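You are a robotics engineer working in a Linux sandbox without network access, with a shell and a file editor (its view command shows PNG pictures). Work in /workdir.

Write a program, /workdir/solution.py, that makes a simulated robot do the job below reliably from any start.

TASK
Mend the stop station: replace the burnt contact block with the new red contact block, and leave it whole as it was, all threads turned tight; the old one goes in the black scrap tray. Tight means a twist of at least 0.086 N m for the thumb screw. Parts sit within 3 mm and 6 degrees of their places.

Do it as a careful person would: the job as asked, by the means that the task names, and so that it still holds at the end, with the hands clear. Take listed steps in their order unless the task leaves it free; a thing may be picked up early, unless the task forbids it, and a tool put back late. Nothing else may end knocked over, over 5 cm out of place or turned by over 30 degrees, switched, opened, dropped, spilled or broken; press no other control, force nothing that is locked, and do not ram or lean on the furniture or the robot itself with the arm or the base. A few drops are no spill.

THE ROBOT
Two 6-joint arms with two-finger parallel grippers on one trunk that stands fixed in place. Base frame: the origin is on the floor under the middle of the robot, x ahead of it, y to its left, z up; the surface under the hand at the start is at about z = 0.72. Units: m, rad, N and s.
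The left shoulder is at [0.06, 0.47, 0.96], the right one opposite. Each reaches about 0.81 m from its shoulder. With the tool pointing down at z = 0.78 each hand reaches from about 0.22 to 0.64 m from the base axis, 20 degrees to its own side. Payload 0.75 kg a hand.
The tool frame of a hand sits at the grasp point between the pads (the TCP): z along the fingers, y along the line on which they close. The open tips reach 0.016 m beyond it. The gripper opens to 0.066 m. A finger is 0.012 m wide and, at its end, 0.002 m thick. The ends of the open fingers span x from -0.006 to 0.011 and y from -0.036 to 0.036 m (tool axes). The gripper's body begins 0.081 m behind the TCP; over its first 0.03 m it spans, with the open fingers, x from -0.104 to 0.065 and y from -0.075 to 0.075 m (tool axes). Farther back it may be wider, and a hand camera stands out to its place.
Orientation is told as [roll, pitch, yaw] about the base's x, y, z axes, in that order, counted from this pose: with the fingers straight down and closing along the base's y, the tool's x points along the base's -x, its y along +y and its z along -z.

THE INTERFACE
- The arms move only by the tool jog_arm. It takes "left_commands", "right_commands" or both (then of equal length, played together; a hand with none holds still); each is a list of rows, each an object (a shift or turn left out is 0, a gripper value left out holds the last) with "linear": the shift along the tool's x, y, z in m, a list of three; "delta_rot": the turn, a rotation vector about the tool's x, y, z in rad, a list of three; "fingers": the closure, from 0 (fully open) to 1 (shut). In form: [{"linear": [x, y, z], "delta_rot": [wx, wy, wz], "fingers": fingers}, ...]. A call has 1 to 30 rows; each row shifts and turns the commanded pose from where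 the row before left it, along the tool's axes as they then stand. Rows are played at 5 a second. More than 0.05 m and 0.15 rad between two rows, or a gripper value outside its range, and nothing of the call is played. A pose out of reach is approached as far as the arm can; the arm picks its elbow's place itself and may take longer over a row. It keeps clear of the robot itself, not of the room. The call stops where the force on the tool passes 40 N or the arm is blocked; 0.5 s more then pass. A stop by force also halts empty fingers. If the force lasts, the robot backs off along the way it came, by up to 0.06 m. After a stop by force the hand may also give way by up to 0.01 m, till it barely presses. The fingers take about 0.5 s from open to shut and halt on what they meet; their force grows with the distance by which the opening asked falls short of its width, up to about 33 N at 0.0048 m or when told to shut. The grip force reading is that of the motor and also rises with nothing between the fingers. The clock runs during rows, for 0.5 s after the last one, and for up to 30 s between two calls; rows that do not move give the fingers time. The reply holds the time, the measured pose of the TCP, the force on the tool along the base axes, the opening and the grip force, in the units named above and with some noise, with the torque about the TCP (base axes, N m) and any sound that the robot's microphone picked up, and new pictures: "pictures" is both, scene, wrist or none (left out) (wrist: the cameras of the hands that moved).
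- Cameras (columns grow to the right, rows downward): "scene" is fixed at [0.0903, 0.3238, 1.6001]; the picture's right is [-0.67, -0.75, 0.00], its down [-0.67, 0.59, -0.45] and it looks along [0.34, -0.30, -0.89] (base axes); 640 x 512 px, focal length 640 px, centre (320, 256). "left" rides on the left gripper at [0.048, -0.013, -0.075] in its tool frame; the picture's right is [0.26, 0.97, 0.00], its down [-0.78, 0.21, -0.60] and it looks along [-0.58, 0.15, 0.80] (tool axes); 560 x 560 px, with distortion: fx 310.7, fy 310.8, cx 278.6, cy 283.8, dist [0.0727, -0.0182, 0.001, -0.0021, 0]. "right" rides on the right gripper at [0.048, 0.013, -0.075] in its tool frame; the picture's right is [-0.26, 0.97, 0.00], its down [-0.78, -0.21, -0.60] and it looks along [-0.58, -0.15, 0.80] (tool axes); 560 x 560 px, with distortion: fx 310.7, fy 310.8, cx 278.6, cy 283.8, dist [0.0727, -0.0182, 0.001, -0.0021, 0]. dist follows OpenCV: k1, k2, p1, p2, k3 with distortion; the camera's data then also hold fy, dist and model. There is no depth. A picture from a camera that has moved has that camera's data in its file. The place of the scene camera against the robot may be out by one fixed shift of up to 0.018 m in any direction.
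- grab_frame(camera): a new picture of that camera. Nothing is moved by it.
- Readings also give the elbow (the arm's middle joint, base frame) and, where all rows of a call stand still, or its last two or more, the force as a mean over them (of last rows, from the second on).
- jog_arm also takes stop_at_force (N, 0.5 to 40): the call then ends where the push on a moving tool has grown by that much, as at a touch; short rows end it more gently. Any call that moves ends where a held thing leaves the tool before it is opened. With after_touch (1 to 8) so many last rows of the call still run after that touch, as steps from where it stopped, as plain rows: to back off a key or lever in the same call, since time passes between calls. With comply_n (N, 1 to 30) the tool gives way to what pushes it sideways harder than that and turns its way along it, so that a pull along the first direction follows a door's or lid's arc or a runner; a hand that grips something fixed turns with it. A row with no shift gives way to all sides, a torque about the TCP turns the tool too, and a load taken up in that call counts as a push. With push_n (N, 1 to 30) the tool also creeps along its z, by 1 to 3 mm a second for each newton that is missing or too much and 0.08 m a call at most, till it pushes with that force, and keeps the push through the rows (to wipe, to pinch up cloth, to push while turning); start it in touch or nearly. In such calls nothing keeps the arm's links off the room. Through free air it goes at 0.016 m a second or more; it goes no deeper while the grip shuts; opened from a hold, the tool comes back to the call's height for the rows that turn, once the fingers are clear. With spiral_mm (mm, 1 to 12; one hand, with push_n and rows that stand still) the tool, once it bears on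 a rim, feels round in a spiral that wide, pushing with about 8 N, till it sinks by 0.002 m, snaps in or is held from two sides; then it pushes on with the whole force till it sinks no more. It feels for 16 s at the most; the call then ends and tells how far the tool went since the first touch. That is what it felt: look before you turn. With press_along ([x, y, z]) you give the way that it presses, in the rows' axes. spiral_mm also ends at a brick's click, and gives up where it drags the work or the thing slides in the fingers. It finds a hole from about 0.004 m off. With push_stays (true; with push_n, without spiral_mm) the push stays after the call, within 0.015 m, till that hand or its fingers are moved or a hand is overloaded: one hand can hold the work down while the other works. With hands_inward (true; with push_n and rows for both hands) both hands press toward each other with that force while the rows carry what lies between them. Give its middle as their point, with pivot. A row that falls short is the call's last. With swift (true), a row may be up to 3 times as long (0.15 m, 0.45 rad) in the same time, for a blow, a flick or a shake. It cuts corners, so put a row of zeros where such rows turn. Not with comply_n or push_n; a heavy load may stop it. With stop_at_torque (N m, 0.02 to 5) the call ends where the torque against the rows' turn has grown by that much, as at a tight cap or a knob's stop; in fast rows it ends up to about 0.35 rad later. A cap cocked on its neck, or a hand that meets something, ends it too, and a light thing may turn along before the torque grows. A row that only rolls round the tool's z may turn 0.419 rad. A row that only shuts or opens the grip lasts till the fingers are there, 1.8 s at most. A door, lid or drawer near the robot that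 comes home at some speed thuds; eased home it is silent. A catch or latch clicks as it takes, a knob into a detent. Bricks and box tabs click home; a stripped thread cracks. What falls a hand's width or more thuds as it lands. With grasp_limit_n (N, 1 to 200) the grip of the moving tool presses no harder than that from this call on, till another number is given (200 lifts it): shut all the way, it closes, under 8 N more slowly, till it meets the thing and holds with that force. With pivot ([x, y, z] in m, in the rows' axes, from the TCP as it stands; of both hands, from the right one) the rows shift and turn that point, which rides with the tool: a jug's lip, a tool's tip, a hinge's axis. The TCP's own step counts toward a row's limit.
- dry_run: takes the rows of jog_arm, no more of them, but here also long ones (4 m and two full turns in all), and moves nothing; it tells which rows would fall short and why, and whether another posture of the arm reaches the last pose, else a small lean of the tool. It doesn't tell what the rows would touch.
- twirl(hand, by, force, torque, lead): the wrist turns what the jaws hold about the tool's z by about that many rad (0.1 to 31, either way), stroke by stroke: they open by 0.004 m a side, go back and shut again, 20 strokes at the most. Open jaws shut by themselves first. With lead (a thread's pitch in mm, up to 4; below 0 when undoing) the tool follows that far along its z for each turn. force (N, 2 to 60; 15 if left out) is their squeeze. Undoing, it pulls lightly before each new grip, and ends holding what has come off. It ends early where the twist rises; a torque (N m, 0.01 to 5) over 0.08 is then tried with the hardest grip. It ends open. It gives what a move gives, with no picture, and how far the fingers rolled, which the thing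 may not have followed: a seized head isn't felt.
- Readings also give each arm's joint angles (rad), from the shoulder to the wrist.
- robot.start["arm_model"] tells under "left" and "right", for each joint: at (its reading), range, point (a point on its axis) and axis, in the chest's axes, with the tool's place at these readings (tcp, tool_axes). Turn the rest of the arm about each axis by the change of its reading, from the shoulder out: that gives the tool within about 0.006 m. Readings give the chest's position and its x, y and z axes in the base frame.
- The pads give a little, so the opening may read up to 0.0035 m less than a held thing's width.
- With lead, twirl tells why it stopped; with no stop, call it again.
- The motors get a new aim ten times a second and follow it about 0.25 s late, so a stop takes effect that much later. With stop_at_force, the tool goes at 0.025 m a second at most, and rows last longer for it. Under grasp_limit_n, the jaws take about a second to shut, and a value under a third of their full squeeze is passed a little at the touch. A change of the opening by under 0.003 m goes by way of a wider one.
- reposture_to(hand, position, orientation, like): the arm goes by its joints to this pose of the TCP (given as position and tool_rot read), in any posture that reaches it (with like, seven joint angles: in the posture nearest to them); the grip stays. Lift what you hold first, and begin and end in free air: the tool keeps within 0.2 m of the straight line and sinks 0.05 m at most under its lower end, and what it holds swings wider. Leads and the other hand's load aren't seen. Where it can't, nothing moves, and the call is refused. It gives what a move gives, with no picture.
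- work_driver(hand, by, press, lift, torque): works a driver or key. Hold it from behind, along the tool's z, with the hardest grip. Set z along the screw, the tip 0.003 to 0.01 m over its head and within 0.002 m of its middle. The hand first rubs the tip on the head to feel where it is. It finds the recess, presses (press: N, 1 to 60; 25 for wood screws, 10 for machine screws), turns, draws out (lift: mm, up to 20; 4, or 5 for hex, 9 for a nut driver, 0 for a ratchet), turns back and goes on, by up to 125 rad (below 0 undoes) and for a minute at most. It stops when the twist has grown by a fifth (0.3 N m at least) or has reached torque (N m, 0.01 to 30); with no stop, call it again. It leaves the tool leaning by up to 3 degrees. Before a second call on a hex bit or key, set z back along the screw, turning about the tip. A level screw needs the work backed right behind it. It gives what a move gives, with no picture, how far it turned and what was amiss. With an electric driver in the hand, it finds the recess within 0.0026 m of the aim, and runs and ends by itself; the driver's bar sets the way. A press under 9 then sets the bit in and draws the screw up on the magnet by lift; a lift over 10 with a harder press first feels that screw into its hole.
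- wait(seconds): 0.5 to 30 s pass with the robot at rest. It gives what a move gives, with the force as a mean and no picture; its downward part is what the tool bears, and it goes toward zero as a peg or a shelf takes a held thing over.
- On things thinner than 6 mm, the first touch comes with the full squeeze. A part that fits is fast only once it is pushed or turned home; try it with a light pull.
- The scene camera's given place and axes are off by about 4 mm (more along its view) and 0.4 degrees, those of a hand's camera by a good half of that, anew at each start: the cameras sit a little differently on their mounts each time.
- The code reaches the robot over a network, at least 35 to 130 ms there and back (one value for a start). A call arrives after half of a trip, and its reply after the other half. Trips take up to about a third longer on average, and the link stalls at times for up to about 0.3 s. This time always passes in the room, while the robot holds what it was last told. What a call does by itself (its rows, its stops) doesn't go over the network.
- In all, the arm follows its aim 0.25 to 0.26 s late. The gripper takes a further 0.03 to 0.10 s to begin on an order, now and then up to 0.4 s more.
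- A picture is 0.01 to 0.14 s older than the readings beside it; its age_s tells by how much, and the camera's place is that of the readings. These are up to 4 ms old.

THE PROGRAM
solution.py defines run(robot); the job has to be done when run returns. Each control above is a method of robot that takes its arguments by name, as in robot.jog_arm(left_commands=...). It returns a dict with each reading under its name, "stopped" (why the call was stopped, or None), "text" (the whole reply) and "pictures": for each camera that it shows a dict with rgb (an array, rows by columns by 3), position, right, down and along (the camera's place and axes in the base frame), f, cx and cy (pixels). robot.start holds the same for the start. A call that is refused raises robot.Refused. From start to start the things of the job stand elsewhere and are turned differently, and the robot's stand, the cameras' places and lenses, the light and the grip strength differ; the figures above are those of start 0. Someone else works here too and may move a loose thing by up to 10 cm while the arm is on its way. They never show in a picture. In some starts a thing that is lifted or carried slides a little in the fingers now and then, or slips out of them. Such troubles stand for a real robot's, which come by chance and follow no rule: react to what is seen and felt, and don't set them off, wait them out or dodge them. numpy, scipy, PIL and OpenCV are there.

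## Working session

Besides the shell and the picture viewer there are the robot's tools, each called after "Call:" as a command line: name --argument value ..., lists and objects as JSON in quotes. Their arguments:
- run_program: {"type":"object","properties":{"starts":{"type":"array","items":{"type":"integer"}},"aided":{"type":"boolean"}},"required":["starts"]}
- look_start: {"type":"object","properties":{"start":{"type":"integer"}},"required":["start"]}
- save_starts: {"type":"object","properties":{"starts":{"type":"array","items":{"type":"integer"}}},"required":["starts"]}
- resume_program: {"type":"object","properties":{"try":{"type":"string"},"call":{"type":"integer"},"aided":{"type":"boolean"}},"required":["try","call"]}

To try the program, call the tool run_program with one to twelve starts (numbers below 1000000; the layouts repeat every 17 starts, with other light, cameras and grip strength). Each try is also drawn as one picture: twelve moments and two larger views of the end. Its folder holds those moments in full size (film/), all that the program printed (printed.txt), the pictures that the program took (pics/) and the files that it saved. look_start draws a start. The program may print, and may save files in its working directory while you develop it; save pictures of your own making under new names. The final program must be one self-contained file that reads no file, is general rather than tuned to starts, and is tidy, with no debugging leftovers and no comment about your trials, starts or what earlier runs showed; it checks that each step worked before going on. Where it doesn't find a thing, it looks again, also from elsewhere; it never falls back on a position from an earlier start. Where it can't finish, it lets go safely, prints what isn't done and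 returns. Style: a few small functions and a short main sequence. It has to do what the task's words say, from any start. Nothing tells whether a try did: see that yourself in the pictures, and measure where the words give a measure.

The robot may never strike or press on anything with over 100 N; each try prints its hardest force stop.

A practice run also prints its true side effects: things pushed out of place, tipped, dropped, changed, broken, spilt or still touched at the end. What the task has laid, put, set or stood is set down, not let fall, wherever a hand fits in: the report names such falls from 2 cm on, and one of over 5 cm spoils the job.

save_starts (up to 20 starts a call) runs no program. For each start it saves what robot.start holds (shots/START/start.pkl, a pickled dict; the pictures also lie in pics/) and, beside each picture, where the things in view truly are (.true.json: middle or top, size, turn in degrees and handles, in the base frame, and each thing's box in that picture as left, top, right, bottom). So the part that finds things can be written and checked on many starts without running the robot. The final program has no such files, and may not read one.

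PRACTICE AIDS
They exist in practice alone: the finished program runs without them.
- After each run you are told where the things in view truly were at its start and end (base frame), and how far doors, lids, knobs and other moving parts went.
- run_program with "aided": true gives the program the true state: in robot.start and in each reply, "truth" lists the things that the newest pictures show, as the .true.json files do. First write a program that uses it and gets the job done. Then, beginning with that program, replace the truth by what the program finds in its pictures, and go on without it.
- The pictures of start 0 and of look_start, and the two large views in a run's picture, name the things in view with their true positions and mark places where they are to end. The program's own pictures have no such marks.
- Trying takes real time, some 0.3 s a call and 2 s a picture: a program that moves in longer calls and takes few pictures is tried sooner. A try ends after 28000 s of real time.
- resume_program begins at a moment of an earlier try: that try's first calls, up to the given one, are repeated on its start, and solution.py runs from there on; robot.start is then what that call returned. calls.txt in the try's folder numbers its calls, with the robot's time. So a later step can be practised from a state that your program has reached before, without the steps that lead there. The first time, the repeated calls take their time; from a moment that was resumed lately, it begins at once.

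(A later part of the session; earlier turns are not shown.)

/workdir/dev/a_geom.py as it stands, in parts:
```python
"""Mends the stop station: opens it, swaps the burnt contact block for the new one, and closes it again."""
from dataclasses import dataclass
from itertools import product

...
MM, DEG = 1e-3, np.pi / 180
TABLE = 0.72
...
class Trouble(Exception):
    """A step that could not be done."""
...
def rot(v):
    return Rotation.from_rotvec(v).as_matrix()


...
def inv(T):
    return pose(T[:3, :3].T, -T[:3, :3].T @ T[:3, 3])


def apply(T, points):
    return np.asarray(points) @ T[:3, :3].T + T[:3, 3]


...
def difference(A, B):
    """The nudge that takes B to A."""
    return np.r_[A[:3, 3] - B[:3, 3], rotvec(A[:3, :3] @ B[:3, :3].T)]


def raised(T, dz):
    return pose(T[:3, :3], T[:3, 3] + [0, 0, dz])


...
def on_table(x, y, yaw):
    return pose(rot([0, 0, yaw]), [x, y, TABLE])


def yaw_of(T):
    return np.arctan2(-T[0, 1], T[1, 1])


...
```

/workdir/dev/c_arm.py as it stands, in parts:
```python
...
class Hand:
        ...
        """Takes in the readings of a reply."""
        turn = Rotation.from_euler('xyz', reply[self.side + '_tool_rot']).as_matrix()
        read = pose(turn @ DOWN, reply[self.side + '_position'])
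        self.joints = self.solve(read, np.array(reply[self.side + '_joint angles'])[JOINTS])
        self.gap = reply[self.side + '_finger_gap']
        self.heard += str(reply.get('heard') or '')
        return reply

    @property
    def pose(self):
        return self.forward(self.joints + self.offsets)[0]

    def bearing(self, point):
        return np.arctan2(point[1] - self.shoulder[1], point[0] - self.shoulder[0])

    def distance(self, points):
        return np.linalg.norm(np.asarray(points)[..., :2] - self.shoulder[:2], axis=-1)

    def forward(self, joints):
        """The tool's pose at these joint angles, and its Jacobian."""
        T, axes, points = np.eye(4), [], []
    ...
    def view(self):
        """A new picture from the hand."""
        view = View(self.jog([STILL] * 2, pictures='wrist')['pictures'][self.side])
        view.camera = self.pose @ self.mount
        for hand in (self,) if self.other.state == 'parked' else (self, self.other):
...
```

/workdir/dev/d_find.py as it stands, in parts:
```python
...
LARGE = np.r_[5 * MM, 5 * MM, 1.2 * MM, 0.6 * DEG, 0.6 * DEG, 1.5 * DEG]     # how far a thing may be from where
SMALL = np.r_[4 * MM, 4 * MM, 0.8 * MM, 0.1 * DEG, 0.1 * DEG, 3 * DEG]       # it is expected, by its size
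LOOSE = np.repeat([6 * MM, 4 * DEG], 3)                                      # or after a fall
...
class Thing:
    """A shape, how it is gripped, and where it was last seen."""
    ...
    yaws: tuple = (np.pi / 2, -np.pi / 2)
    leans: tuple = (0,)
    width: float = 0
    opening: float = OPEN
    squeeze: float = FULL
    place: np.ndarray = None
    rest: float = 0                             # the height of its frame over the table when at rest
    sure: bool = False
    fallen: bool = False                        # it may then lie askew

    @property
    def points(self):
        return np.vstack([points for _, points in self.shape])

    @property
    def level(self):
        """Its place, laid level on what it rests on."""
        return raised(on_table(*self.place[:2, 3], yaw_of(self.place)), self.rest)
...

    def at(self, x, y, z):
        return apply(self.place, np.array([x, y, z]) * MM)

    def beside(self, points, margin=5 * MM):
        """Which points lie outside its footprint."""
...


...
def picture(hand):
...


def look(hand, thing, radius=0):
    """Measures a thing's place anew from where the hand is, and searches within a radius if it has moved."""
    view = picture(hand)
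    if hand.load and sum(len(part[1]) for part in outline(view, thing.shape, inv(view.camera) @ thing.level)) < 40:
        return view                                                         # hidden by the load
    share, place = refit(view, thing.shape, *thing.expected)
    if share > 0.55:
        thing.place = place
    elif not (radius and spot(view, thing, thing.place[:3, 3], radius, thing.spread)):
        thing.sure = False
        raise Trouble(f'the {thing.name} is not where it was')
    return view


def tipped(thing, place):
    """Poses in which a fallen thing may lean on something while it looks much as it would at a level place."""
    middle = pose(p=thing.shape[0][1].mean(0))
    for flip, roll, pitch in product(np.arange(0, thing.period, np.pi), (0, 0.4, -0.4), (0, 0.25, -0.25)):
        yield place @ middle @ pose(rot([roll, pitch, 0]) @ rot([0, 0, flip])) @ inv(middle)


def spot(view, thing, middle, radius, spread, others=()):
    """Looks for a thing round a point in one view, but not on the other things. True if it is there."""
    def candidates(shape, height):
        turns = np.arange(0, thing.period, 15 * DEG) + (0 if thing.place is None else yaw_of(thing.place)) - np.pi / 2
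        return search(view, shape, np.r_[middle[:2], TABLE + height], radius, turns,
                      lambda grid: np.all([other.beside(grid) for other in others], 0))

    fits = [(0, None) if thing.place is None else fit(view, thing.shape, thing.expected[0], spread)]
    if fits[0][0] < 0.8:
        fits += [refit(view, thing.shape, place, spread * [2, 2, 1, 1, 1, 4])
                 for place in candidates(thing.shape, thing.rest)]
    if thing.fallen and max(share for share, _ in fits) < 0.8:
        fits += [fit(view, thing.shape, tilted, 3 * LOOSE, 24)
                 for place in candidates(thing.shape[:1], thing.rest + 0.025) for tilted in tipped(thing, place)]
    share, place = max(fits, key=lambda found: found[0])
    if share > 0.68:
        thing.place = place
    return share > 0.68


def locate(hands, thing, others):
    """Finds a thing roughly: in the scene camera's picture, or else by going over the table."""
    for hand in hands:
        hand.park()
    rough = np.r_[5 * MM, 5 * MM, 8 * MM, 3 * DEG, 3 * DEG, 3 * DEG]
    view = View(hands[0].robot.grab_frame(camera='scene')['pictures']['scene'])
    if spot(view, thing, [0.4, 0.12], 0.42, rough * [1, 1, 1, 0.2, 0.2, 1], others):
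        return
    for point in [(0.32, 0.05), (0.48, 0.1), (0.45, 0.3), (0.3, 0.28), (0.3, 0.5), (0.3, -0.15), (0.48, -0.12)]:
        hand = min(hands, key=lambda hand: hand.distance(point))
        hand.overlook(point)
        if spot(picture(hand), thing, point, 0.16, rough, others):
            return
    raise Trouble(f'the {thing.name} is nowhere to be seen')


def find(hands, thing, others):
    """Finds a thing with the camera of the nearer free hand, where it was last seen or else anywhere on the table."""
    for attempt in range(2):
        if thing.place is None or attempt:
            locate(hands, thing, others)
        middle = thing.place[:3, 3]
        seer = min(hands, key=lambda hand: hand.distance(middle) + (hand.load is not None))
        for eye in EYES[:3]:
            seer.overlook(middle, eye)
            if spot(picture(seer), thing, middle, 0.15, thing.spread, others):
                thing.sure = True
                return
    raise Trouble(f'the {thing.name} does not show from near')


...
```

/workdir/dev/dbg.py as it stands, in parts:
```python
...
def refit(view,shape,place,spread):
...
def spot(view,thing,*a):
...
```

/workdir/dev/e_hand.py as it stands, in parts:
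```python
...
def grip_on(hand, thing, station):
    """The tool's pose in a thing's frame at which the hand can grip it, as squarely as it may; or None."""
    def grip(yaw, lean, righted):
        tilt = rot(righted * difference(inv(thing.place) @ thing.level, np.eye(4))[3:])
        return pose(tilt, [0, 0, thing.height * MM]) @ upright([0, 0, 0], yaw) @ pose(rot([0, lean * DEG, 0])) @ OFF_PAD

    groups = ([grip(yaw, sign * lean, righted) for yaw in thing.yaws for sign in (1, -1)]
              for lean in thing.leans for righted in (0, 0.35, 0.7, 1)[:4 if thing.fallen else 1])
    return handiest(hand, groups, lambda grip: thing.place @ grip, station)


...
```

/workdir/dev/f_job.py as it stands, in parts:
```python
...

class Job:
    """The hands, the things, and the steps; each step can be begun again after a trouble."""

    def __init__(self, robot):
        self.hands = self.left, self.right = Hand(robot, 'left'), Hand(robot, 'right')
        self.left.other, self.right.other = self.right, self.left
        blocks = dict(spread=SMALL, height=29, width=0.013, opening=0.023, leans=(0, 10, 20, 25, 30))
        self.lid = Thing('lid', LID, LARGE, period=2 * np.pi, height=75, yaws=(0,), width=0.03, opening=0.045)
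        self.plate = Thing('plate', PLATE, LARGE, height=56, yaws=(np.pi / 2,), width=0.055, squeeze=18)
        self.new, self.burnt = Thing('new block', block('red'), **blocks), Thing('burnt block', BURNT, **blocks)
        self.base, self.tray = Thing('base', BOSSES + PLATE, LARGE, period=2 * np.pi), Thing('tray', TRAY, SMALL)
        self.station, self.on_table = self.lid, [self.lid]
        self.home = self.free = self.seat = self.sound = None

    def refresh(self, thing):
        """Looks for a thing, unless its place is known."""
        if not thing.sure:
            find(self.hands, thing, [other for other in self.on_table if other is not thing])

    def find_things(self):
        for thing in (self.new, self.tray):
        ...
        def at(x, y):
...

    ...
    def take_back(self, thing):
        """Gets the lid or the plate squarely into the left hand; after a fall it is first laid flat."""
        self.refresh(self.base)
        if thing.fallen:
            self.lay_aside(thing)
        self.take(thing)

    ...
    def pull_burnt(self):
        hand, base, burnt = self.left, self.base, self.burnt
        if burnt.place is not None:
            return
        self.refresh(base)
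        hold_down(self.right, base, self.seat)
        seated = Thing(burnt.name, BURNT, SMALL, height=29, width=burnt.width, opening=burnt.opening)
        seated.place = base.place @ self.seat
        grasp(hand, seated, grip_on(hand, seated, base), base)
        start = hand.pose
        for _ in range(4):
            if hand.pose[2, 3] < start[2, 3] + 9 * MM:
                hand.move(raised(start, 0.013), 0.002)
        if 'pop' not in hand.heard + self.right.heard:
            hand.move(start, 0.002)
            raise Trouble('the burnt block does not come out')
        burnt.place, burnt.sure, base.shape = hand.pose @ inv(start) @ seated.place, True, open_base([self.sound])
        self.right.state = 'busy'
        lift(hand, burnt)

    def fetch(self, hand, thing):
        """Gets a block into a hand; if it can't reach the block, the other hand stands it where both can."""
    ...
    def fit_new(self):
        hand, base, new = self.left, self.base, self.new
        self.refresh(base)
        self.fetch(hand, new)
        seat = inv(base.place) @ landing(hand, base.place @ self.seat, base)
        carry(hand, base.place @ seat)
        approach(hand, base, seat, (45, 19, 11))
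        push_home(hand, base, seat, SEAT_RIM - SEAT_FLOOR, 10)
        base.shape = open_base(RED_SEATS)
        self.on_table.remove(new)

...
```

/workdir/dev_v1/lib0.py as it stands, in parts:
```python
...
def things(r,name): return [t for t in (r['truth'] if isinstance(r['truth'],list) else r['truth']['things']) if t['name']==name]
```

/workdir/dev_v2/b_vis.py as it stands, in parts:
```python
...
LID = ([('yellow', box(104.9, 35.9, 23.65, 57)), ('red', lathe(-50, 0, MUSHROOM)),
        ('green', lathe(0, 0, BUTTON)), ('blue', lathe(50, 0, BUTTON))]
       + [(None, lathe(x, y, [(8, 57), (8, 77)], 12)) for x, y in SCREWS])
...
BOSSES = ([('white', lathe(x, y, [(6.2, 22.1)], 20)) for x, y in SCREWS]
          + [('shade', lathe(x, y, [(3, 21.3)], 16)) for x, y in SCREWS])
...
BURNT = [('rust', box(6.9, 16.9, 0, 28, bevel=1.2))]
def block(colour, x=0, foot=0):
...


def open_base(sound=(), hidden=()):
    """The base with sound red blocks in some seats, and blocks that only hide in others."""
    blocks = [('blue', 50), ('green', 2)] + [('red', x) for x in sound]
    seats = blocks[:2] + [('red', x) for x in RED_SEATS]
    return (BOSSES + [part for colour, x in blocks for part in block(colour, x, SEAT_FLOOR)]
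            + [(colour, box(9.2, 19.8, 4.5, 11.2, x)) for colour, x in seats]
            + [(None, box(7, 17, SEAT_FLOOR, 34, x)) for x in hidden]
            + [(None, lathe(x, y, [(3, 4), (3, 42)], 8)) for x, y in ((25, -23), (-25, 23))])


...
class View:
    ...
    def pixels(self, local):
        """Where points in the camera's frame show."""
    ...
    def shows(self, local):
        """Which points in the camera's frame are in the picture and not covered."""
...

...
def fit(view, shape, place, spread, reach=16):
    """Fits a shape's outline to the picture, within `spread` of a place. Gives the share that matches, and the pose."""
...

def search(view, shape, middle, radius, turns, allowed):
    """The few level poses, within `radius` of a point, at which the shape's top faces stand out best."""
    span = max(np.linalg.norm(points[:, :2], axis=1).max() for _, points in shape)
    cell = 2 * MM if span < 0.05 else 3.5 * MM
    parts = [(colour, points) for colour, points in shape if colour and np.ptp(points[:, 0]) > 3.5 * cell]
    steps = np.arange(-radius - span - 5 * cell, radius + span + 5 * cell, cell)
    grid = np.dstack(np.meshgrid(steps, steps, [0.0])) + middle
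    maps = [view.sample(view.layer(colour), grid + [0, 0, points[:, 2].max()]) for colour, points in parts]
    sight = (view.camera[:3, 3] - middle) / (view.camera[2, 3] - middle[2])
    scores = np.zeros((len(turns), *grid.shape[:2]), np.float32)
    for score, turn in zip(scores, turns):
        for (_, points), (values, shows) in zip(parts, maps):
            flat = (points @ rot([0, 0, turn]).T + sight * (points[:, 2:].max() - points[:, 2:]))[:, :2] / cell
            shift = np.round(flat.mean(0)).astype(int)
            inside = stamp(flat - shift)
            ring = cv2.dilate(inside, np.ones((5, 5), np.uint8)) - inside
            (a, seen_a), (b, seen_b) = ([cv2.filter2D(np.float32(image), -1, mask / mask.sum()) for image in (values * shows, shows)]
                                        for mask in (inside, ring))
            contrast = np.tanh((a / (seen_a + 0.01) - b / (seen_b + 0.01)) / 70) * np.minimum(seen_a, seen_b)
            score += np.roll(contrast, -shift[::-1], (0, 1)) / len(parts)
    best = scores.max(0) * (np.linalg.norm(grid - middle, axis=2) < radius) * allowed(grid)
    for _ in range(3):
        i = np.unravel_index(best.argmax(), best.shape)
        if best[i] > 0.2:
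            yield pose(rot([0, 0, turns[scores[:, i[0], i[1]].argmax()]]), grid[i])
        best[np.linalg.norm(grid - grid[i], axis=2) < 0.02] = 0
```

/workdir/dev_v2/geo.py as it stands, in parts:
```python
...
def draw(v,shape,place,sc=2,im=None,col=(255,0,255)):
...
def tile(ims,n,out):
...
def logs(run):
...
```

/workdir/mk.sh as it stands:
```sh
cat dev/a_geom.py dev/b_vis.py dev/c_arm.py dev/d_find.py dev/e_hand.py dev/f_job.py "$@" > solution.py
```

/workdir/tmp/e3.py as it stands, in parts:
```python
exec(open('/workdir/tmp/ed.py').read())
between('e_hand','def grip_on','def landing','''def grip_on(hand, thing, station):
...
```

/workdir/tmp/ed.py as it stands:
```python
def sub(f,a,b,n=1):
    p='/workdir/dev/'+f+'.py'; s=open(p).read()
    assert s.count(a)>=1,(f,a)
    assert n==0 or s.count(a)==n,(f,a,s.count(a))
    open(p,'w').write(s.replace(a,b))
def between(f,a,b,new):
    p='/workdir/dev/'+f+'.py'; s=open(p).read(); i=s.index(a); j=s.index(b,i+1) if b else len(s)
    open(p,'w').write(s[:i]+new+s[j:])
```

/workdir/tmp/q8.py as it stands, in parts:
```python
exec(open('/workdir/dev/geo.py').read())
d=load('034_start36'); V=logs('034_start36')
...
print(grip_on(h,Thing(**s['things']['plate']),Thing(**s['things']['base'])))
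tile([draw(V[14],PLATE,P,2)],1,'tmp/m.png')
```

Call:
resume_program --try "030_start36" --call 338 --aided true

```text
start 36: the program ran to its end; ended at 1020 s after 227 calls; force stops 3, the hardest at 43 N; side effects: station block burnt was dropped, not set down; picture: runs/035_start36/film.png
truly, at the start (base frame, m): stop station base middle [0.38, 0.043, 0.741], turned -125.0 degrees; stop station lid middle [0.375, 0.035, 0.764], turned -125.0 degrees; red contact block middle [0.322, -0.141, 0.735], turned 130.0 degrees; red button head middle [0.403, 0.077, 0.789], turned -125.0 degrees; green button head middle [0.375, 0.035, 0.784], turned -125.0 degrees; blue button head middle [0.347, -0.006, 0.784], turned -125.0 degrees; thumb screw middle [0.408, 0.128, 0.762], turned -125.0 degrees; thumb screw middle [0.45, 0.099, 0.762], turned -125.0 degrees; thumb screw middle [0.3, -0.028, 0.762], turned -125.0 degrees; thumb screw middle [0.342, -0.058, 0.762], turned -125.0 degrees; black scrap tray top [0.437, -0.164, 0.724], turned 101.0 degrees; screw stand middle [0.42, 0.195, 0.744], turned -90.0 degrees; black scrap tray middle [0.437, -0.164, 0.732], turned 101.0 degrees; circuit board middle [0.58, 0.13, 0.729], turned -86.0 degrees; flash button middle [0.592, -0.09, 0.772], slid to -0.0 (shut 0.0, open 0.004); test button middle [0.592, -0.04, 0.772], slid to -0.0 (shut 0.0, open 0.004)
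truly, at the end (base frame, m): stop station base middle [0.37, 0.046, 0.741], turned -125.0 degrees; white shield plate middle [0.349, 0.468, 0.727], turned -126.0 degrees; stop station lid middle [0.409, 0.317, 0.742], turned -171.0 degrees; red contact block middle [0.322, -0.141, 0.735], turned 130.0 degrees; red contact block middle [0.384, 0.066, 0.739], turned -125.0 degrees; green contact block middle [0.364, 0.037, 0.739], turned -125.0 degrees; blue contact block middle [0.336, -0.002, 0.739], turned -125.0 degrees; red button head middle [0.459, 0.325, 0.767], turned -171.0 degrees; green button head middle [0.409, 0.317, 0.762], turned -171.0 degrees; blue button head middle [0.36, 0.31, 0.762], turned -171.0 degrees; thumb screw middle [0.506, 0.306, 0.75], turned -180.0 degrees; thumb screw middle [0.311, 0.329, 0.75], turned -171.0 degrees; thumb screw middle [0.319, 0.277, 0.75], turned -178.0 degrees; burnt contact block middle [0.276, 0.174, 0.727], turned -176.0 degrees; black scrap tray top [0.437, -0.164, 0.724], turned 101.0 degrees; small white cup middle [0.58, 0.35, 0.759], turned -90.0 degrees
truly, parts that move: flash button slides from 0 (shut) to 4 (open) mm: -0 at the start, -0 to -0 on the way, -0 at the end; test button slides from 0 (shut) to 4 (open) mm: -0 at the start, -0 to -0 on the way, -0 at the end; tester lid clamp turns from 0 (shut) to 90 (open) degrees: 90 at the start, 90 to 90 on the way, 90 at the end
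Trouble: INJECTED drop of plate
Trouble: INJECTED drop of burnt block
Trouble: the burnt block is not where it was
Trouble: the right hand was stopped in row 5 (right hand): the force on the tool passed its limit at 41 N (the readings are from after the stop); the commanded pose is now the measured one
Trouble: the right hand was stopped in row 5 (right hand): the force on the tool passed its limit at 43 N (the readings are from after the stop); the commanded pose is now the measured one
Trouble: the right hand was stopped in row 5 (right hand): the force on the tool passed its limit at 40 N (the readings are from after the stop); the commanded pose is now the measured one
Not done: put the burnt block in the tray; fit the new block; put the plate back; put the lid back; tighten a screw; tighten a screw; tighten a screw; tighten a screw; slide the station back
```

```bash
cd /workdir; awk '/STEP 9/,0' runs/035*/log.txt | grep -v "  move" | cut -c1-170 | head -100
```

```text
 702.0 STEP 9 lay_aside ['plate'] real 61 cpu 3
 713.0   look 5 l plate 1.00 [-1.3  1.4  1.1 -0.2  0.4  0. ] at [0.368 0.033 0.721] -125 true [0.367, 0.035, 0.761] -126.0 tilt 0
 716.4   look 6 l plate 1.00 [ 0.2  0.2 -0.3  0.   0.1 -0. ] at [0.369 0.033 0.721] -125 true [0.367, 0.035, 0.761] -126.0 tilt 0
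 721.9   look 7 l plate 0.98 [ 0.4  0.2  0.2  0.1 -0.  -0. ] at [0.369 0.033 0.721] -125 true [0.367, 0.035, 0.761] -126.0 tilt 0
 723.2   grasp left plate gap 55.4 off [0.1 0.5 0.7 0.1 0.  0.1] lean 0
 728.3   held 8 l plate 0.90 kept gap 55.4 true [0.368, 0.032, 0.806] -126.0 tilt 0
 728.3   cheapest plate [0.388 0.42 ] -170 cost 0.394 of 4695
 733.9 TROUBLE INJECTED drop of plate
 743.0   spot 9 plate True (array([0.378, 0.196, 0.734]), -145) true [0.376, 0.197, 0.775] -146.0 tilt 0
 753.9   look 10 l plate 0.96 [ 0.7  0.1  0.  -0.  -0.1  0.1] at [0.378 0.196 0.734] -145 true [0.376, 0.197, 0.775] -146.0 tilt 0
 756.9   look 11 l plate 0.96 [ 0.2 -0.2 -0.3 -0.  -0.  -0. ] at [0.379 0.195 0.734] -145 true [0.376, 0.197, 0.775] -146.0 tilt 0
 764.3   look 12 l plate 0.95 [-0.3 -0.1 -0.1  0.1  0.1  0. ] at [0.378 0.195 0.734] -145 true [0.376, 0.197, 0.775] -146.0 tilt 0
 765.6   grasp left plate gap 55.4 off [0.3 1.1 0.9 0.4 0.2 0. ] lean 0
 769.6   held 13 l plate 0.99 [ 0.8 -0.1 -0.2  0.   0.3 -0.1] gap 55.4 true [0.376, 0.198, 0.803] -146.0 tilt 0
 769.6   cheapest plate [0.352 0.468] -125 cost 0.437 of 3961
 780.0   press left 4 [ 1.5 -0.4 -0.8  0.3 -0.2 -0.1] [-5.6, 1.2, 10.7] z -34.8
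 783.7   look 14 l plate 1.00 [-0.6 -0.1  0.4  0.2  0.6 -0.2] at [0.352 0.468 0.686] -125 true [0.349, 0.468, 0.727] -126.0 tilt 0
 783.7 STEP 10 find_burnt_seat [] real 143 cpu 12
 796.2   look 15 l base 0.94 [-0.9  1.4  1.3 -0.4  0.1  0. ] at [0.369 0.033 0.721] -125 true [0.371, 0.042, 0.741] -126.0 tilt 0
 796.2 STEP 11 pull_burnt [] real 152 cpu 12
 796.2   leaning_in [ 1.27  0.77  1.63 -1.12  0.78  2.86]
 812.5   look 16 r base 0.96 [-1.4  0.5 -0.7  0.3  0.2 -0.5] at [0.367 0.033 0.721] -126 true [0.371, 0.042, 0.741] -126.0 tilt 0
 820.0   look 17 r base 0.93 [ 0.2  0.2 -0.2 -0.1 -0.1  0. ] at [0.368 0.033 0.72 ] -126 true [0.371, 0.042, 0.741] -126.0 tilt 0
 823.6   look 18 r base 0.75 [ 0.   0.3  0.1  0.  -0.  -0. ] at [0.368 0.034 0.72 ] -126 true [0.371, 0.042, 0.741] -126.0 tilt 0
 829.5   press right 8 [ 0.3  0.8 -0.4  0.2 -0.2  0. ] [-3.7, -9.4, 11.1] z 47.8
 836.6   look 19 l base 0.96 [ 0.8  0.8 -0.1 -0.1 -0.2 -0.2] at [0.37  0.033 0.721] -125 true [0.372, 0.043, 0.741] -126.0 tilt 0
 840.9   look 20 l base 0.97 [0.5 0.3 0.2 0.1 0.2 0. ] at [0.37  0.034 0.721] -125 true [0.372, 0.043, 0.741] -126.0 tilt 0
 849.2   look 21 l base 0.96 [ 0.1  0.4 -0.3  0.1 -0.  -0. ] at [0.37  0.034 0.721] -125 true [0.372, 0.044, 0.741] -126.0 tilt 0
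 850.7   grasp left burnt block gap 12.7 off [-0.   1.7 -0.7  0.7 -0.2  0.2] lean 0
 853.6     ! left pop 
 860.5   held 22 l burnt block 0.72 kept gap 12.7 true [0.411, 0.084, 0.819] -126.0 tilt 3
 860.5 STEP 12 scrap_burnt [] real 218 cpu 16
 860.5   cheapest burnt block [0.3   0.072] 148 cost 0.856 of 168
 870.0 TROUBLE INJECTED drop of burnt block
 880.1   spot 23 burnt block True (array([0.393, 0.095, 0.757]), -125) true [0.273, 0.164, 0.727] -176.0 tilt 90
 888.6   look 24 l burnt block 0.62 [-1.4  4.5 -4.3  2.6 -1.8  2.2] at [0.392 0.099 0.753] -124 true [0.273, 0.164, 0.727] -176.0 tilt 90
 891.1   look 25 l burnt block 0.59 [ 3.1 -2.5 -8.7  3.2 -3.   0.7] at [0.395 0.097 0.744] -125 true [0.273, 0.164, 0.727] -176.0 tilt 90
 897.5 TROUBLE the burnt block is not where it was
 897.5   look 26 l burnt block 0.49 [0. 0. 0. 0. 0. 0.] at [0.395 0.097 0.744] -125 true [0.273, 0.164, 0.727] -176.0 tilt 90
 905.7   spot 27 burnt block True (array([0.281, 0.162, 0.72 ]), -176) true [0.273, 0.164, 0.727] -176.0 tilt 90
 923.0   look 28 r burnt block 0.62 [-10.2   0.3 -11.5   0.6  -1.3  -0.2] at [0.271 0.162 0.709] -176 true [0.273, 0.164, 0.727] -176.0 tilt 90
 929.1   look 29 r burnt block 0.62 [ 0.6  0.1 -0.6 -0.2  0.4  0. ] at [0.271 0.162 0.708] -176 true [0.274, 0.165, 0.727] -177.0 tilt 90
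 940.4     ! right  stopped in row 5 (right hand): the force on the tool passed its limit at 41 N (the readings are from after the
 940.4 TROUBLE the right hand was stopped in row 5 (right hand): the force on the tool passed its limit at 41 N (the readings are from after the stop); the commanded pose
 953.7   look 30 r burnt block 0.86 [ 1.3  1.3 -0.  -0.3  0.2 -0.3] at [0.273 0.163 0.708] -176 true [0.276, 0.166, 0.727] -177.0 tilt 90
 956.2   look 31 r burnt block 0.62 [-0.1 -0.  -0.1  0.1  0.1  0.1] at [0.273 0.163 0.708] -176 true [0.276, 0.166, 0.727] -177.0 tilt 90
 965.9     ! right  stopped in row 5 (right hand): the force on the tool passed its limit at 43 N (the readings are from after the
 965.9 TROUBLE the right hand was stopped in row 5 (right hand): the force on the tool passed its limit at 43 N (the readings are from after the stop); the commanded pose
 978.8   look 32 r burnt block 0.62 [-1.   4.1  0.2 -0.7 -0.1  0.5] at [0.272 0.167 0.708] -176 true [0.275, 0.171, 0.727] -176.0 tilt 90
 983.3   look 33 r burnt block 0.62 [-0.1  0.3  0.  -0.   0.2  0.2] at [0.272 0.168 0.708] -175 true [0.275, 0.171, 0.727] -176.0 tilt 90
 993.4     ! right  stopped in row 5 (right hand): the force on the tool passed its limit at 40 N (the readings are from after the
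 993.4 TROUBLE the right hand was stopped in row 5 (right hand): the force on the tool passed its limit at 40 N (the readings are from after the stop); the commanded pose
 993.4 STEP 13 leave [] real 326 cpu 27
1020.4 END real 342 cpu 28
```

```bash
cd /workdir; cat > tmp/e4.py <<'E'
exec(open('/workdir/tmp/ed.py').read())
sub('a_geom',"import dataclass\n","import dataclass, replace\n")
sub('d_find','''    fallen: bool = False                        # it may then lie askew
''','''    fallen: bool = False                        # it may then lie askew, or on another face
    faces: tuple = ({},)                        # what is different about it on each face that it can lie on
''')
between('d_find','def tipped(','def locate','''def spot(view, thing, middle, radius, spread, others=()):
    """Looks for a thing round a point in one view, but not on the other things. Gives how well it shows, or 0."""
    if thing.fallen:
        return spot_fallen(view, thing, middle, radius, spread, others)
    fits = [(0, None) if thing.place is None else fit(view, thing.shape, thing.level, spread)]
    if fits[0][0] < 0.8:
        turns = np.arange(0, thing.period, 15 * DEG) + (0 if thing.place is None else yaw_of(thing.place)) - np.pi / 2
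        places = search(view, thing.shape, np.r_[middle[:2], TABLE + thing.rest], radius, turns, others)
        fits += [refit(view, thing.shape, place, spread * [2, 2, 1, 1, 1, 4]) for place in places]
    return take_best(thing, fits)


def take_best(thing, fits):
    share, place = max(fits, key=lambda found: found[0], default=(0, None))
    if share < 0.68:
        return 0
    thing.place = place
    return share


def spot_fallen(view, thing, middle, radius, spread, others):
    """Like spot, for a thing that may lie on any of its faces or, if it has but one, lean on something."""
    ways = [replace(thing, fallen=False, **face) for face in thing.faces]
    shares = [spot(view, way, middle, radius, spread, others) for way in ways]
    best = ways[np.argmax(shares)]
    if max(shares) and np.linalg.norm(difference(best.place, best.level) / LOOSE) < 1:
        vars(thing).update(vars(best))
        return max(shares)
    places, centre = [thing.place], pose(p=thing.shape[0][1].mean(0))
    if len(ways) == 1:
        turns = np.arange(-6, 6) * 15 * DEG + yaw_of(thing.place)
        tilts = [centre @ pose(rot([roll, pitch, 0]) @ rot([0, 0, flip])) @ inv(centre) for flip, roll, pitch
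                 in product(np.arange(0, thing.period, np.pi), (0, 0.4, -0.4), (0, 0.25, -0.25))]
        level = search(view, thing.shape[:1], np.r_[middle[:2], TABLE + thing.rest + 0.025], radius, turns)
        places += [place @ tilt for place, tilt in product(level, tilts)]
    return take_best(thing, [fit(view, thing.shape, place, 3 * LOOSE, 24) for place in places])


''')
sub('d_find',"if spot(picture(seer), thing, middle, 0.15, thing.spread, others):","if spot(picture(seer), thing, middle, 0.15, thing.spread, others):")
sub('b_vis',"def search(view, shape, middle, radius, turns, allowed):\n    \"\"\"The few level poses, within `radius` of a point, at","def search(view, shape, middle, radius, turns, others=()):\n    \"\"\"The few level poses, round a point and beside other things, at")
sub('b_vis'," * allowed(grid)"," * np.all([other.beside(grid) for other in others], 0)")
sub('b_vis','''def open_base(''','''def block_faces(shape):
    """A block's shape and grip when it stands on its foot, lies on its side and stands on its end."""
    for axes in (np.eye(3), [[0, 1, 0], [0, 0, 1], [1, 0, 0]], [[-1, 0, 0], [0, 0, 1], [0, 1, 0]]):
        parts = [(colour, points @ np.transpose(axes)) for colour, points in shape]
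        low, size = parts[0][1].min(0), np.ptp(parts[0][1], axis=0)
        yield dict(shape=[(colour, points - low - size * [0.5, 0.5, 0]) for colour, points in parts],
                   width=size[0] - MM, opening=size[0] + 9 * MM, height=max(size[2] / MM + 1, 19))


def open_base(''')
sub('f_job','''        blocks = dict(spread=SMALL, height=29, width=0.013, opening=0.023, leans=(0, 10, 20, 25, 30))
''','')
sub('f_job','''        self.new, self.burnt = Thing('new block', block('red'), **blocks), Thing('burnt block', BURNT, **blocks)
''','''        self.new, self.burnt = loose_block('new block', block('red')), loose_block('burnt block', BURNT)
''')
sub('f_job','''class Job:''','''def loose_block(name, shape):
    faces = tuple(block_faces(shape))
    return Thing(name, spread=SMALL, leans=(0, 10, 20, 25, 30), faces=faces, **faces[0])


class Job:''')
sub('f_job',"[other for other in self.on_table if other is not thing])\n\n    def find_things","[other for other in self.on_table if other not in (thing, self.tray)])\n\n    def find_things")
sub('f_job','''        seated = Thing(burnt.name, BURNT, SMALL, height=29, width=burnt.width, opening=burnt.opening)
        seated.place = base.place @ self.seat
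''','''        seated = replace(burnt, leans=(0,), place=base.place @ self.seat)
''')
E
python3 tmp/e4.py; cat > tmp/q7.py <<'E'
exec(open('/workdir/dev/geo.py').read())
V=logs('035_start36'); ims=[]
base=Thing('base',BOSSES,LARGE); base.place=on_table(.37,.034,-125*DEG)
for k in (23,27,28,29):
    v=V[k]; b=loose_block('burnt',BURNT); b.place=raised(on_table(.34,.12,-150*DEG),.075); b.fallen=True
    ways=[replace(b,fallen=False,**f) for f in b.faces]; print([round(spot(v,w,b.place[:3,3],.15,SMALL,[base]),2) for w in ways])
    t=time.time(); ok=spot(v,b,b.place[:3,3],.15,SMALL,[base]); print(k,ok,b.place[:3,3],np.degrees(yaw_of(b.place)),b.width,b.fallen,time.time()-t)
    im=draw(v,b.shape,b.place,3); c=(v.pixels(apply(inv(v.camera),[.273,.164,.727]))*3).astype(int); ims.append(im[max(c[1]-250,0):c[1]+250,max(c[0]-250,0):c[0]+250])
tile(ims,4,'tmp/m.png')
V=logs('030_start36')
for k in (61,62,63):
    v=V[k]; lid=Thing('lid', LID, LARGE, period=2 * np.pi); lid.place=raised(on_table(.39,.18,-150*DEG),.05); lid.rest=-.0236; lid.fallen=True
    t=time.time(); ok=spot(v,lid,lid.place[:3,3],.15,LARGE); print(k,ok,apply(lid.place,[0,0,.044]),np.degrees(yaw_of(lid.place)),np.degrees(np.arccos(lid.place[2,2])),lid.fallen,time.time()-t)
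E
OMP_NUM_THREADS=1 python3 tmp/q7.py
```

```text
[0, np.float64(0.85), 0]
23 0.853658536585366 [0.2741 0.1618 0.7198] -86.37322196747172 0.032799999999999996 False 1.793623685836792
[np.float64(1.0), 0, np.float64(1.0)]
27 1.0 [0.2811 0.1618 0.72  ] -174.67389987732298 0.012800000000000002 False 1.7181401252746582
[0, np.float64(0.98), 0]
28 0.9767441860465116 [0.2766 0.1622 0.7205] -85.941718913055 0.032799999999999996 False 1.7744817733764648
[0, 0, 0]
29 0 [0.34  0.12  0.795] -150.0 0.012800000000000002 True 1.6024227142333984
61 0.9412074603364077 [0.3909 0.157  0.7793] -147.20569966933758 28.899438996238317 True 12.655895233154297
62 0 [0.39  0.18  0.814] -150.0 0.0 True 11.609396934509277
63 0.908942839394513 [0.3906 0.1561 0.781 ] -148.45845626424324 26.7416512793671 True 12.007100105285645
```

View /workdir/tmp/m.png

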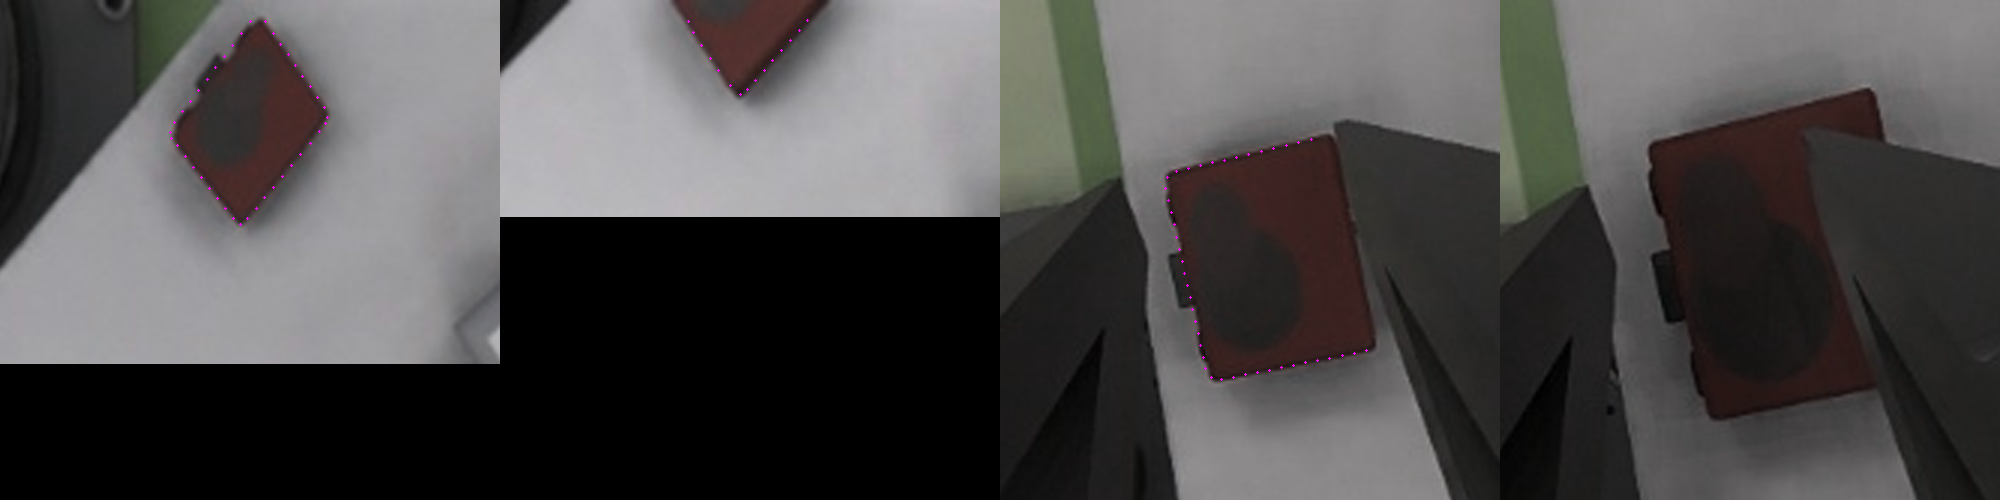

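```bash
cd /workdir; cat > tmp/e5.py <<'E'
exec(open('/workdir/tmp/ed.py').read())
between('d_find','''    @property
    def expected(self):''','    def at(self','''    @property
    def askew(self):
        return self.fallen and np.linalg.norm(difference(self.place, self.level) / LOOSE) > 1

''')
sub('d_find',"refit(view, thing.shape, *thing.expected)","refit(view, thing.shape, *((thing.place, LOOSE) if thing.askew else (thing.level, thing.spread)))")
between('d_find','    ways = [replace(thing','    places, centre','''    ways = [replace(thing, fallen=False, **face) for face in thing.faces]
    shares = [spot(view, way, middle, radius, spread, others)
              * view.shows(apply(inv(view.camera) @ way.place, way.points)).mean() for way in ways]
    if max(shares) > 0.6:
        vars(thing).update(vars(ways[np.argmax(shares)]), fallen=True)
        return max(shares)
''')
sub('e_hand',"[:4 if thing.fallen else 1]","[:4 if thing.askew else 1]")
sub('f_job','''        """Gets the lid or the plate squarely into the left hand; after a fall it is first laid flat."""
        self.refresh(self.base)
        if thing.fallen:
''','''        """Gets the lid or the plate squarely into the left hand; if it lies askew it is first laid flat."""
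        self.refresh(self.base)
        self.refresh(thing)
        if thing.askew:
''')
sub('f_job','''        self.fetch(hand, new)
''','''        self.refresh(new)
        if new.shape is not new.faces[0]['shape']:
            raise Trouble('the new block has fallen over')
        self.fetch(hand, new)
''')
E
python3 tmp/e5.py; OMP_NUM_THREADS=1 python3 tmp/q7.py; cat > tmp/opt.py <<'E'
RESUME=('030_start36',8); STOP=16
DROPS={('lid','lay_aside'):[.25],('plate','lay_aside'):[.15],('burnt block','scrap_burnt'):[.55],('plate','fit_plate'):[.9],('lid','fit_lid'):[.8]}
E
sh mk.sh dev/dbg.py tmp/opt.py
```

```text
[0, np.float64(0.85), 0]
23 0.7825203252032521 [0.2741 0.1618 0.7198] -86.37322196747172 0.032799999999999996 True 1.8892183303833008
[np.float64(1.0), 0, np.float64(1.0)]
27 0 [0.34  0.12  0.795] -150.0 0.012800000000000002 True 1.3903658390045166
[0, np.float64(0.98), 0]
28 0 [0.34  0.12  0.795] -150.0 0.012800000000000002 True 1.7340774536132812
[0, 0, 0]
29 0 [0.34  0.12  0.795] -150.0 0.012800000000000002 True 1.7039649486541748
61 0.9412074603364077 [0.3909 0.157  0.7793] -147.20569966933758 28.899438996238317 True 12.432742357254028
62 0 [0.39  0.18  0.814] -150.0 0.0 True 10.808061599731445
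63 0.908942839394513 [0.3906 0.1561 0.781 ] -148.45845626424324 26.7416512793671 True 11.52359676361084
```

Call:
resume_program --try "030_start36" --call 338 --aided true

```text
start 36: the program ran to its end; ended at 1286 s after 193 calls; force stops 0; side effects: none; picture: runs/036_start36/film.png
truly, at the start (base frame, m): stop station base middle [0.38, 0.043, 0.741], turned -125.0 degrees; stop station lid middle [0.375, 0.035, 0.764], turned -125.0 degrees; red contact block middle [0.322, -0.141, 0.735], turned 130.0 degrees; red button head middle [0.403, 0.077, 0.789], turned -125.0 degrees; green button head middle [0.375, 0.035, 0.784], turned -125.0 degrees; blue button head middle [0.347, -0.006, 0.784], turned -125.0 degrees; thumb screw middle [0.408, 0.128, 0.762], turned -125.0 degrees; thumb screw middle [0.45, 0.099, 0.762], turned -125.0 degrees; thumb screw middle [0.3, -0.028, 0.762], turned -125.0 degrees; thumb screw middle [0.342, -0.058, 0.762], turned -125.0 degrees; black scrap tray top [0.437, -0.164, 0.724], turned 101.0 degrees; screw stand middle [0.42, 0.195, 0.744], turned -90.0 degrees; black scrap tray middle [0.437, -0.164, 0.732], turned 101.0 degrees; circuit board middle [0.58, 0.13, 0.729], turned -86.0 degrees; flash button middle [0.592, -0.09, 0.772], slid to -0.0 (shut 0.0, open 0.004); test button middle [0.592, -0.04, 0.772], slid to -0.0 (shut 0.0, open 0.004)
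truly, at the end (base frame, m): stop station base middle [0.373, 0.04, 0.741], turned -126.0 degrees; white shield plate middle [0.308, 0.115, 0.727], turned -149.0 degrees; stop station lid middle [0.364, 0.37, 0.742], turned -126.0 degrees; red contact block middle [0.322, -0.141, 0.735], turned 130.0 degrees; red contact block middle [0.387, 0.06, 0.739], turned -126.0 degrees; green contact block middle [0.366, 0.031, 0.739], turned -126.0 degrees; blue contact block middle [0.338, -0.007, 0.739], turned -126.0 degrees; green button head middle [0.364, 0.37, 0.762], turned -126.0 degrees; blue button head middle [0.335, 0.33, 0.762], turned -126.0 degrees; thumb screw middle [0.399, 0.462, 0.75], turned -148.0 degrees; thumb screw middle [0.441, 0.432, 0.75], turned -111.0 degrees; thumb screw middle [0.288, 0.308, 0.75], turned -115.0 degrees; thumb screw middle [0.329, 0.278, 0.75], turned -114.0 degrees; burnt contact block middle [0.407, 0.087, 0.739], turned -126.0 degrees; black scrap tray top [0.437, -0.164, 0.724], turned 101.0 degrees; screw stand middle [0.42, 0.197, 0.744], turned -90.0 degrees
truly, parts that move: flash button slides from 0 (shut) to 4 (open) mm: -0 at the start, -0 to -0 on the way, -0 at the end; test button slides from 0 (shut) to 4 (open) mm: -0 at the start, -0 to -0 on the way, -0 at the end
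Trouble: INJECTED drop of lid
Trouble: INJECTED drop of plate
Trouble: the plate is nowhere to be seen
Trouble: the plate is nowhere to be seen
Trouble: the plate is nowhere to be seen
Trouble: the plate is nowhere to be seen
Not done: take the plate off; find the burnt block; pull the burnt block; put the burnt block in the tray; fit the new block; put the plate back; put the lid back; tighten a screw; tighten a screw; tighten a screw; tighten a screw; slide the station back
```

```bash
cd /workdir; cat runs/036*/log.txt | grep -vE "  (look|held)" | cut -c1-150 | head -120
```

```text
 652.8 STEP 8 lay_aside ['lid'] real 1 cpu 1
 675.6   grasp left lid gap 29.3 off [ 0.1  0.7  1.1  0.2 -0.1 -0.3] lean 0
 680.9   cheapest lid [0.412 0.316] -170 cost 0.295 of 4892
 684.8 TROUBLE INJECTED drop of lid
 695.9   spot 4 lid 0  true [0.348, 0.1, 0.76] -153.0 tilt 38 screw -16
 695.9   spot 4 lid 0.9633402538832236 (array([0.363, 0.073, 0.726]), -152) true [0.348, 0.1, 0.76] -153.0 tilt 38 screw -16
 726.5   grasp left lid gap 30.1 off [-0.3 -0.1  3.2  3.6  0.4 -0.3] lean 13
 731.5   cheapest lid [0.368 0.368] -125 cost 0.337 of 4188
 743.0   press left 4 [-0.  -0.   0.1  0.1  0.1  0. ] [-1.1, 0.6, 3.5] z -20.0
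 746.9 STEP 9 lay_aside ['plate'] real 136 cpu 16
 769.5   grasp left plate gap 55.0 off [ 0.3  0.2  2.3  0.1 -0.1  0.2] lean 0
 774.4   cheapest plate [0.344 0.52 ] -125 cost 0.496 of 1693
 778.1 TROUBLE INJECTED drop of plate
 787.5   spot 14 plate 0  true [0.308, 0.115, 0.727] -149.0 tilt 180
 787.5   spot 14 plate 0  true [0.308, 0.115, 0.727] -149.0 tilt 180
 797.2   spot 15 plate 0  true [0.308, 0.115, 0.727] -149.0 tilt 180
 797.2   spot 15 plate 0  true [0.308, 0.115, 0.727] -149.0 tilt 180
 809.5   spot 16 plate 0  true [0.308, 0.115, 0.727] -149.0 tilt 180
 809.5   spot 16 plate 0  true [0.308, 0.115, 0.727] -149.0 tilt 180
 819.6   spot scene plate 0  true [0.308, 0.115, 0.727] -149.0 tilt 180
 819.6   spot scene plate 0  true [0.308, 0.115, 0.727] -149.0 tilt 180
 833.9   spot 17 plate 0  true [0.308, 0.115, 0.727] -149.0 tilt 180
 833.9   spot 17 plate 0  true [0.308, 0.115, 0.727] -149.0 tilt 180
 844.6   spot 18 plate 0  true [0.308, 0.115, 0.727] -149.0 tilt 180
 844.6   spot 18 plate 0  true [0.308, 0.115, 0.727] -149.0 tilt 180
 854.7   spot 19 plate 0  true [0.308, 0.115, 0.727] -149.0 tilt 180
 854.7   spot 19 plate 0  true [0.308, 0.115, 0.727] -149.0 tilt 180
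 862.7   spot 20 plate 0  true [0.308, 0.115, 0.727] -149.0 tilt 180
 862.7   spot 20 plate 0  true [0.308, 0.115, 0.727] -149.0 tilt 180
 872.6   spot 21 plate 0  true [0.308, 0.115, 0.727] -149.0 tilt 180
 872.6   spot 21 plate 0  true [0.308, 0.115, 0.727] -149.0 tilt 180
 883.4   spot 22 plate 0  true [0.308, 0.115, 0.727] -149.0 tilt 180
 883.4   spot 22 plate 0  true [0.308, 0.115, 0.727] -149.0 tilt 180
 893.0   spot 23 plate 0  true [0.308, 0.115, 0.727] -149.0 tilt 180
 893.0   spot 23 plate 0  true [0.308, 0.115, 0.727] -149.0 tilt 180
 893.0 TROUBLE the plate is nowhere to be seen
 912.4   spot 24 plate 0  true [0.308, 0.115, 0.727] -149.0 tilt 180
 912.4   spot 24 plate 0  true [0.308, 0.115, 0.727] -149.0 tilt 180
 921.9   spot 25 plate 0  true [0.308, 0.115, 0.727] -149.0 tilt 180
 921.9   spot 25 plate 0  true [0.308, 0.115, 0.727] -149.0 tilt 180
 933.1   spot 26 plate 0  true [0.308, 0.115, 0.727] -149.0 tilt 180
 933.1   spot 26 plate 0  true [0.308, 0.115, 0.727] -149.0 tilt 180
 944.6   spot scene plate 0  true [0.308, 0.115, 0.727] -149.0 tilt 180
 944.6   spot scene plate 0  true [0.308, 0.115, 0.727] -149.0 tilt 180
 960.8   spot 27 plate 0  true [0.308, 0.115, 0.727] -149.0 tilt 180
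 960.8   spot 27 plate 0  true [0.308, 0.115, 0.727] -149.0 tilt 180
 972.6   spot 28 plate 0  true [0.308, 0.115, 0.727] -149.0 tilt 180
 972.6   spot 28 plate 0  true [0.308, 0.115, 0.727] -149.0 tilt 180
 983.9   spot 29 plate 0  true [0.308, 0.115, 0.727] -149.0 tilt 180
 983.9   spot 29 plate 0  true [0.308, 0.115, 0.727] -149.0 tilt 180
 992.9   spot 30 plate 0  true [0.308, 0.115, 0.727] -149.0 tilt 180
 992.9   spot 30 plate 0  true [0.308, 0.115, 0.727] -149.0 tilt 180
1001.9   spot 31 plate 0  true [0.308, 0.115, 0.727] -149.0 tilt 180
1001.9   spot 31 plate 0  true [0.308, 0.115, 0.727] -149.0 tilt 180
1012.5   spot 32 plate 0  true [0.308, 0.115, 0.727] -149.0 tilt 180
1012.5   spot 32 plate 0  true [0.308, 0.115, 0.727] -149.0 tilt 180
1021.5   spot 33 plate 0  true [0.308, 0.115, 0.727] -149.0 tilt 180
1021.5   spot 33 plate 0  true [0.308, 0.115, 0.727] -149.0 tilt 180
1021.5 TROUBLE the plate is nowhere to be seen
1040.2   spot 34 plate 0  true [0.308, 0.115, 0.727] -149.0 tilt 180
1040.2   spot 34 plate 0  true [0.308, 0.115, 0.727] -149.0 tilt 180
1049.8   spot 35 plate 0  true [0.308, 0.115, 0.727] -149.0 tilt 180
1049.8   spot 35 plate 0  true [0.308, 0.115, 0.727] -149.0 tilt 180
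1061.0   spot 36 plate 0  true [0.308, 0.115, 0.727] -149.0 tilt 180
1061.0   spot 36 plate 0  true [0.308, 0.115, 0.727] -149.0 tilt 180
1071.1   spot scene plate 0  true [0.308, 0.115, 0.727] -149.0 tilt 180
1071.1   spot scene plate 0  true [0.308, 0.115, 0.727] -149.0 tilt 180
1085.6   spot 37 plate 0  true [0.308, 0.115, 0.727] -149.0 tilt 180
1085.6   spot 37 plate 0  true [0.308, 0.115, 0.727] -149.0 tilt 180
1096.2   spot 38 plate 0  true [0.308, 0.115, 0.727] -149.0 tilt 180
1096.2   spot 38 plate 0  true [0.308, 0.115, 0.727] -149.0 tilt 180
1107.2   spot 39 plate 0  true [0.308, 0.115, 0.727] -149.0 tilt 180
1107.2   spot 39 plate 0  true [0.308, 0.115, 0.727] -149.0 tilt 180
1115.9   spot 40 plate 0  true [0.308, 0.115, 0.727] -149.0 tilt 180
1115.9   spot 40 plate 0  true [0.308, 0.115, 0.727] -149.0 tilt 180
1125.0   spot 41 plate 0  true [0.308, 0.115, 0.727] -149.0 tilt 180
1125.0   spot 41 plate 0  true [0.308, 0.115, 0.727] -149.0 tilt 180
1134.5   spot 42 plate 0  true [0.308, 0.115, 0.727] -149.0 tilt 180
1134.5   spot 42 plate 0  true [0.308, 0.115, 0.727] -149.0 tilt 180
1143.8   spot 43 plate 0  true [0.308, 0.115, 0.727] -149.0 tilt 180
1143.8   spot 43 plate 0  true [0.308, 0.115, 0.727] -149.0 tilt 180
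1143.8 TROUBLE the plate is nowhere to be seen
1163.2   spot 44 plate 0  true [0.308, 0.115, 0.727] -149.0 tilt 180
1163.2   spot 44 plate 0  true [0.308, 0.115, 0.727] -149.0 tilt 180
1173.4   spot 45 plate 0  true [0.308, 0.115, 0.727] -149.0 tilt 180
1173.4   spot 45 plate 0  true [0.308, 0.115, 0.727] -149.0 tilt 180
1184.5   spot 46 plate 0  true [0.308, 0.115, 0.727] -149.0 tilt 180
1184.5   spot 46 plate 0  true [0.308, 0.115, 0.727] -149.0 tilt 180
1193.8   spot scene plate 0  true [0.308, 0.115, 0.727] -149.0 tilt 180
1193.8   spot scene plate 0  true [0.308, 0.115, 0.727] -149.0 tilt 180
1207.5   spot 47 plate 0  true [0.308, 0.115, 0.727] -149.0 tilt 180
1207.5   spot 47 plate 0  true [0.308, 0.115, 0.727] -149.0 tilt 180
1218.9   spot 48 plate 0  true [0.308, 0.115, 0.727] -149.0 tilt 180
1218.9   spot 48 plate 0  true [0.308, 0.115, 0.727] -149.0 tilt 180
1230.5   spot 49 plate 0  true [0.308, 0.115, 0.727] -149.0 tilt 180
1230.5   spot 49 plate 0  true [0.308, 0.115, 0.727] -149.0 tilt 180
1239.7   spot 50 plate 0  true [0.308, 0.115, 0.727] -149.0 tilt 180
1239.7   spot 50 plate 0  true [0.308, 0.115, 0.727] -149.0 tilt 180
1250.8   spot 51 plate 0  true [0.308, 0.115, 0.727] -149.0 tilt 180
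1250.8   spot 51 plate 0  true [0.308, 0.115, 0.727] -149.0 tilt 180
1261.9   spot 52 plate 0  true [0.308, 0.115, 0.727] -149.0 tilt 180
1261.9   spot 52 plate 0  true [0.308, 0.115, 0.727] -149.0 tilt 180
1271.6   spot 53 plate 0  true [0.308, 0.115, 0.727] -149.0 tilt 180
1271.6   spot 53 plate 0  true [0.308, 0.115, 0.727] -149.0 tilt 180
1271.6 TROUBLE the plate is nowhere to be seen
1271.6 STEP 10 leave [] real 770 cpu 323
1285.9 END real 776 cpu 323
```

```bash
cd /workdir; sh mk.sh dev/dbg.py
```

```text
(no output)
```

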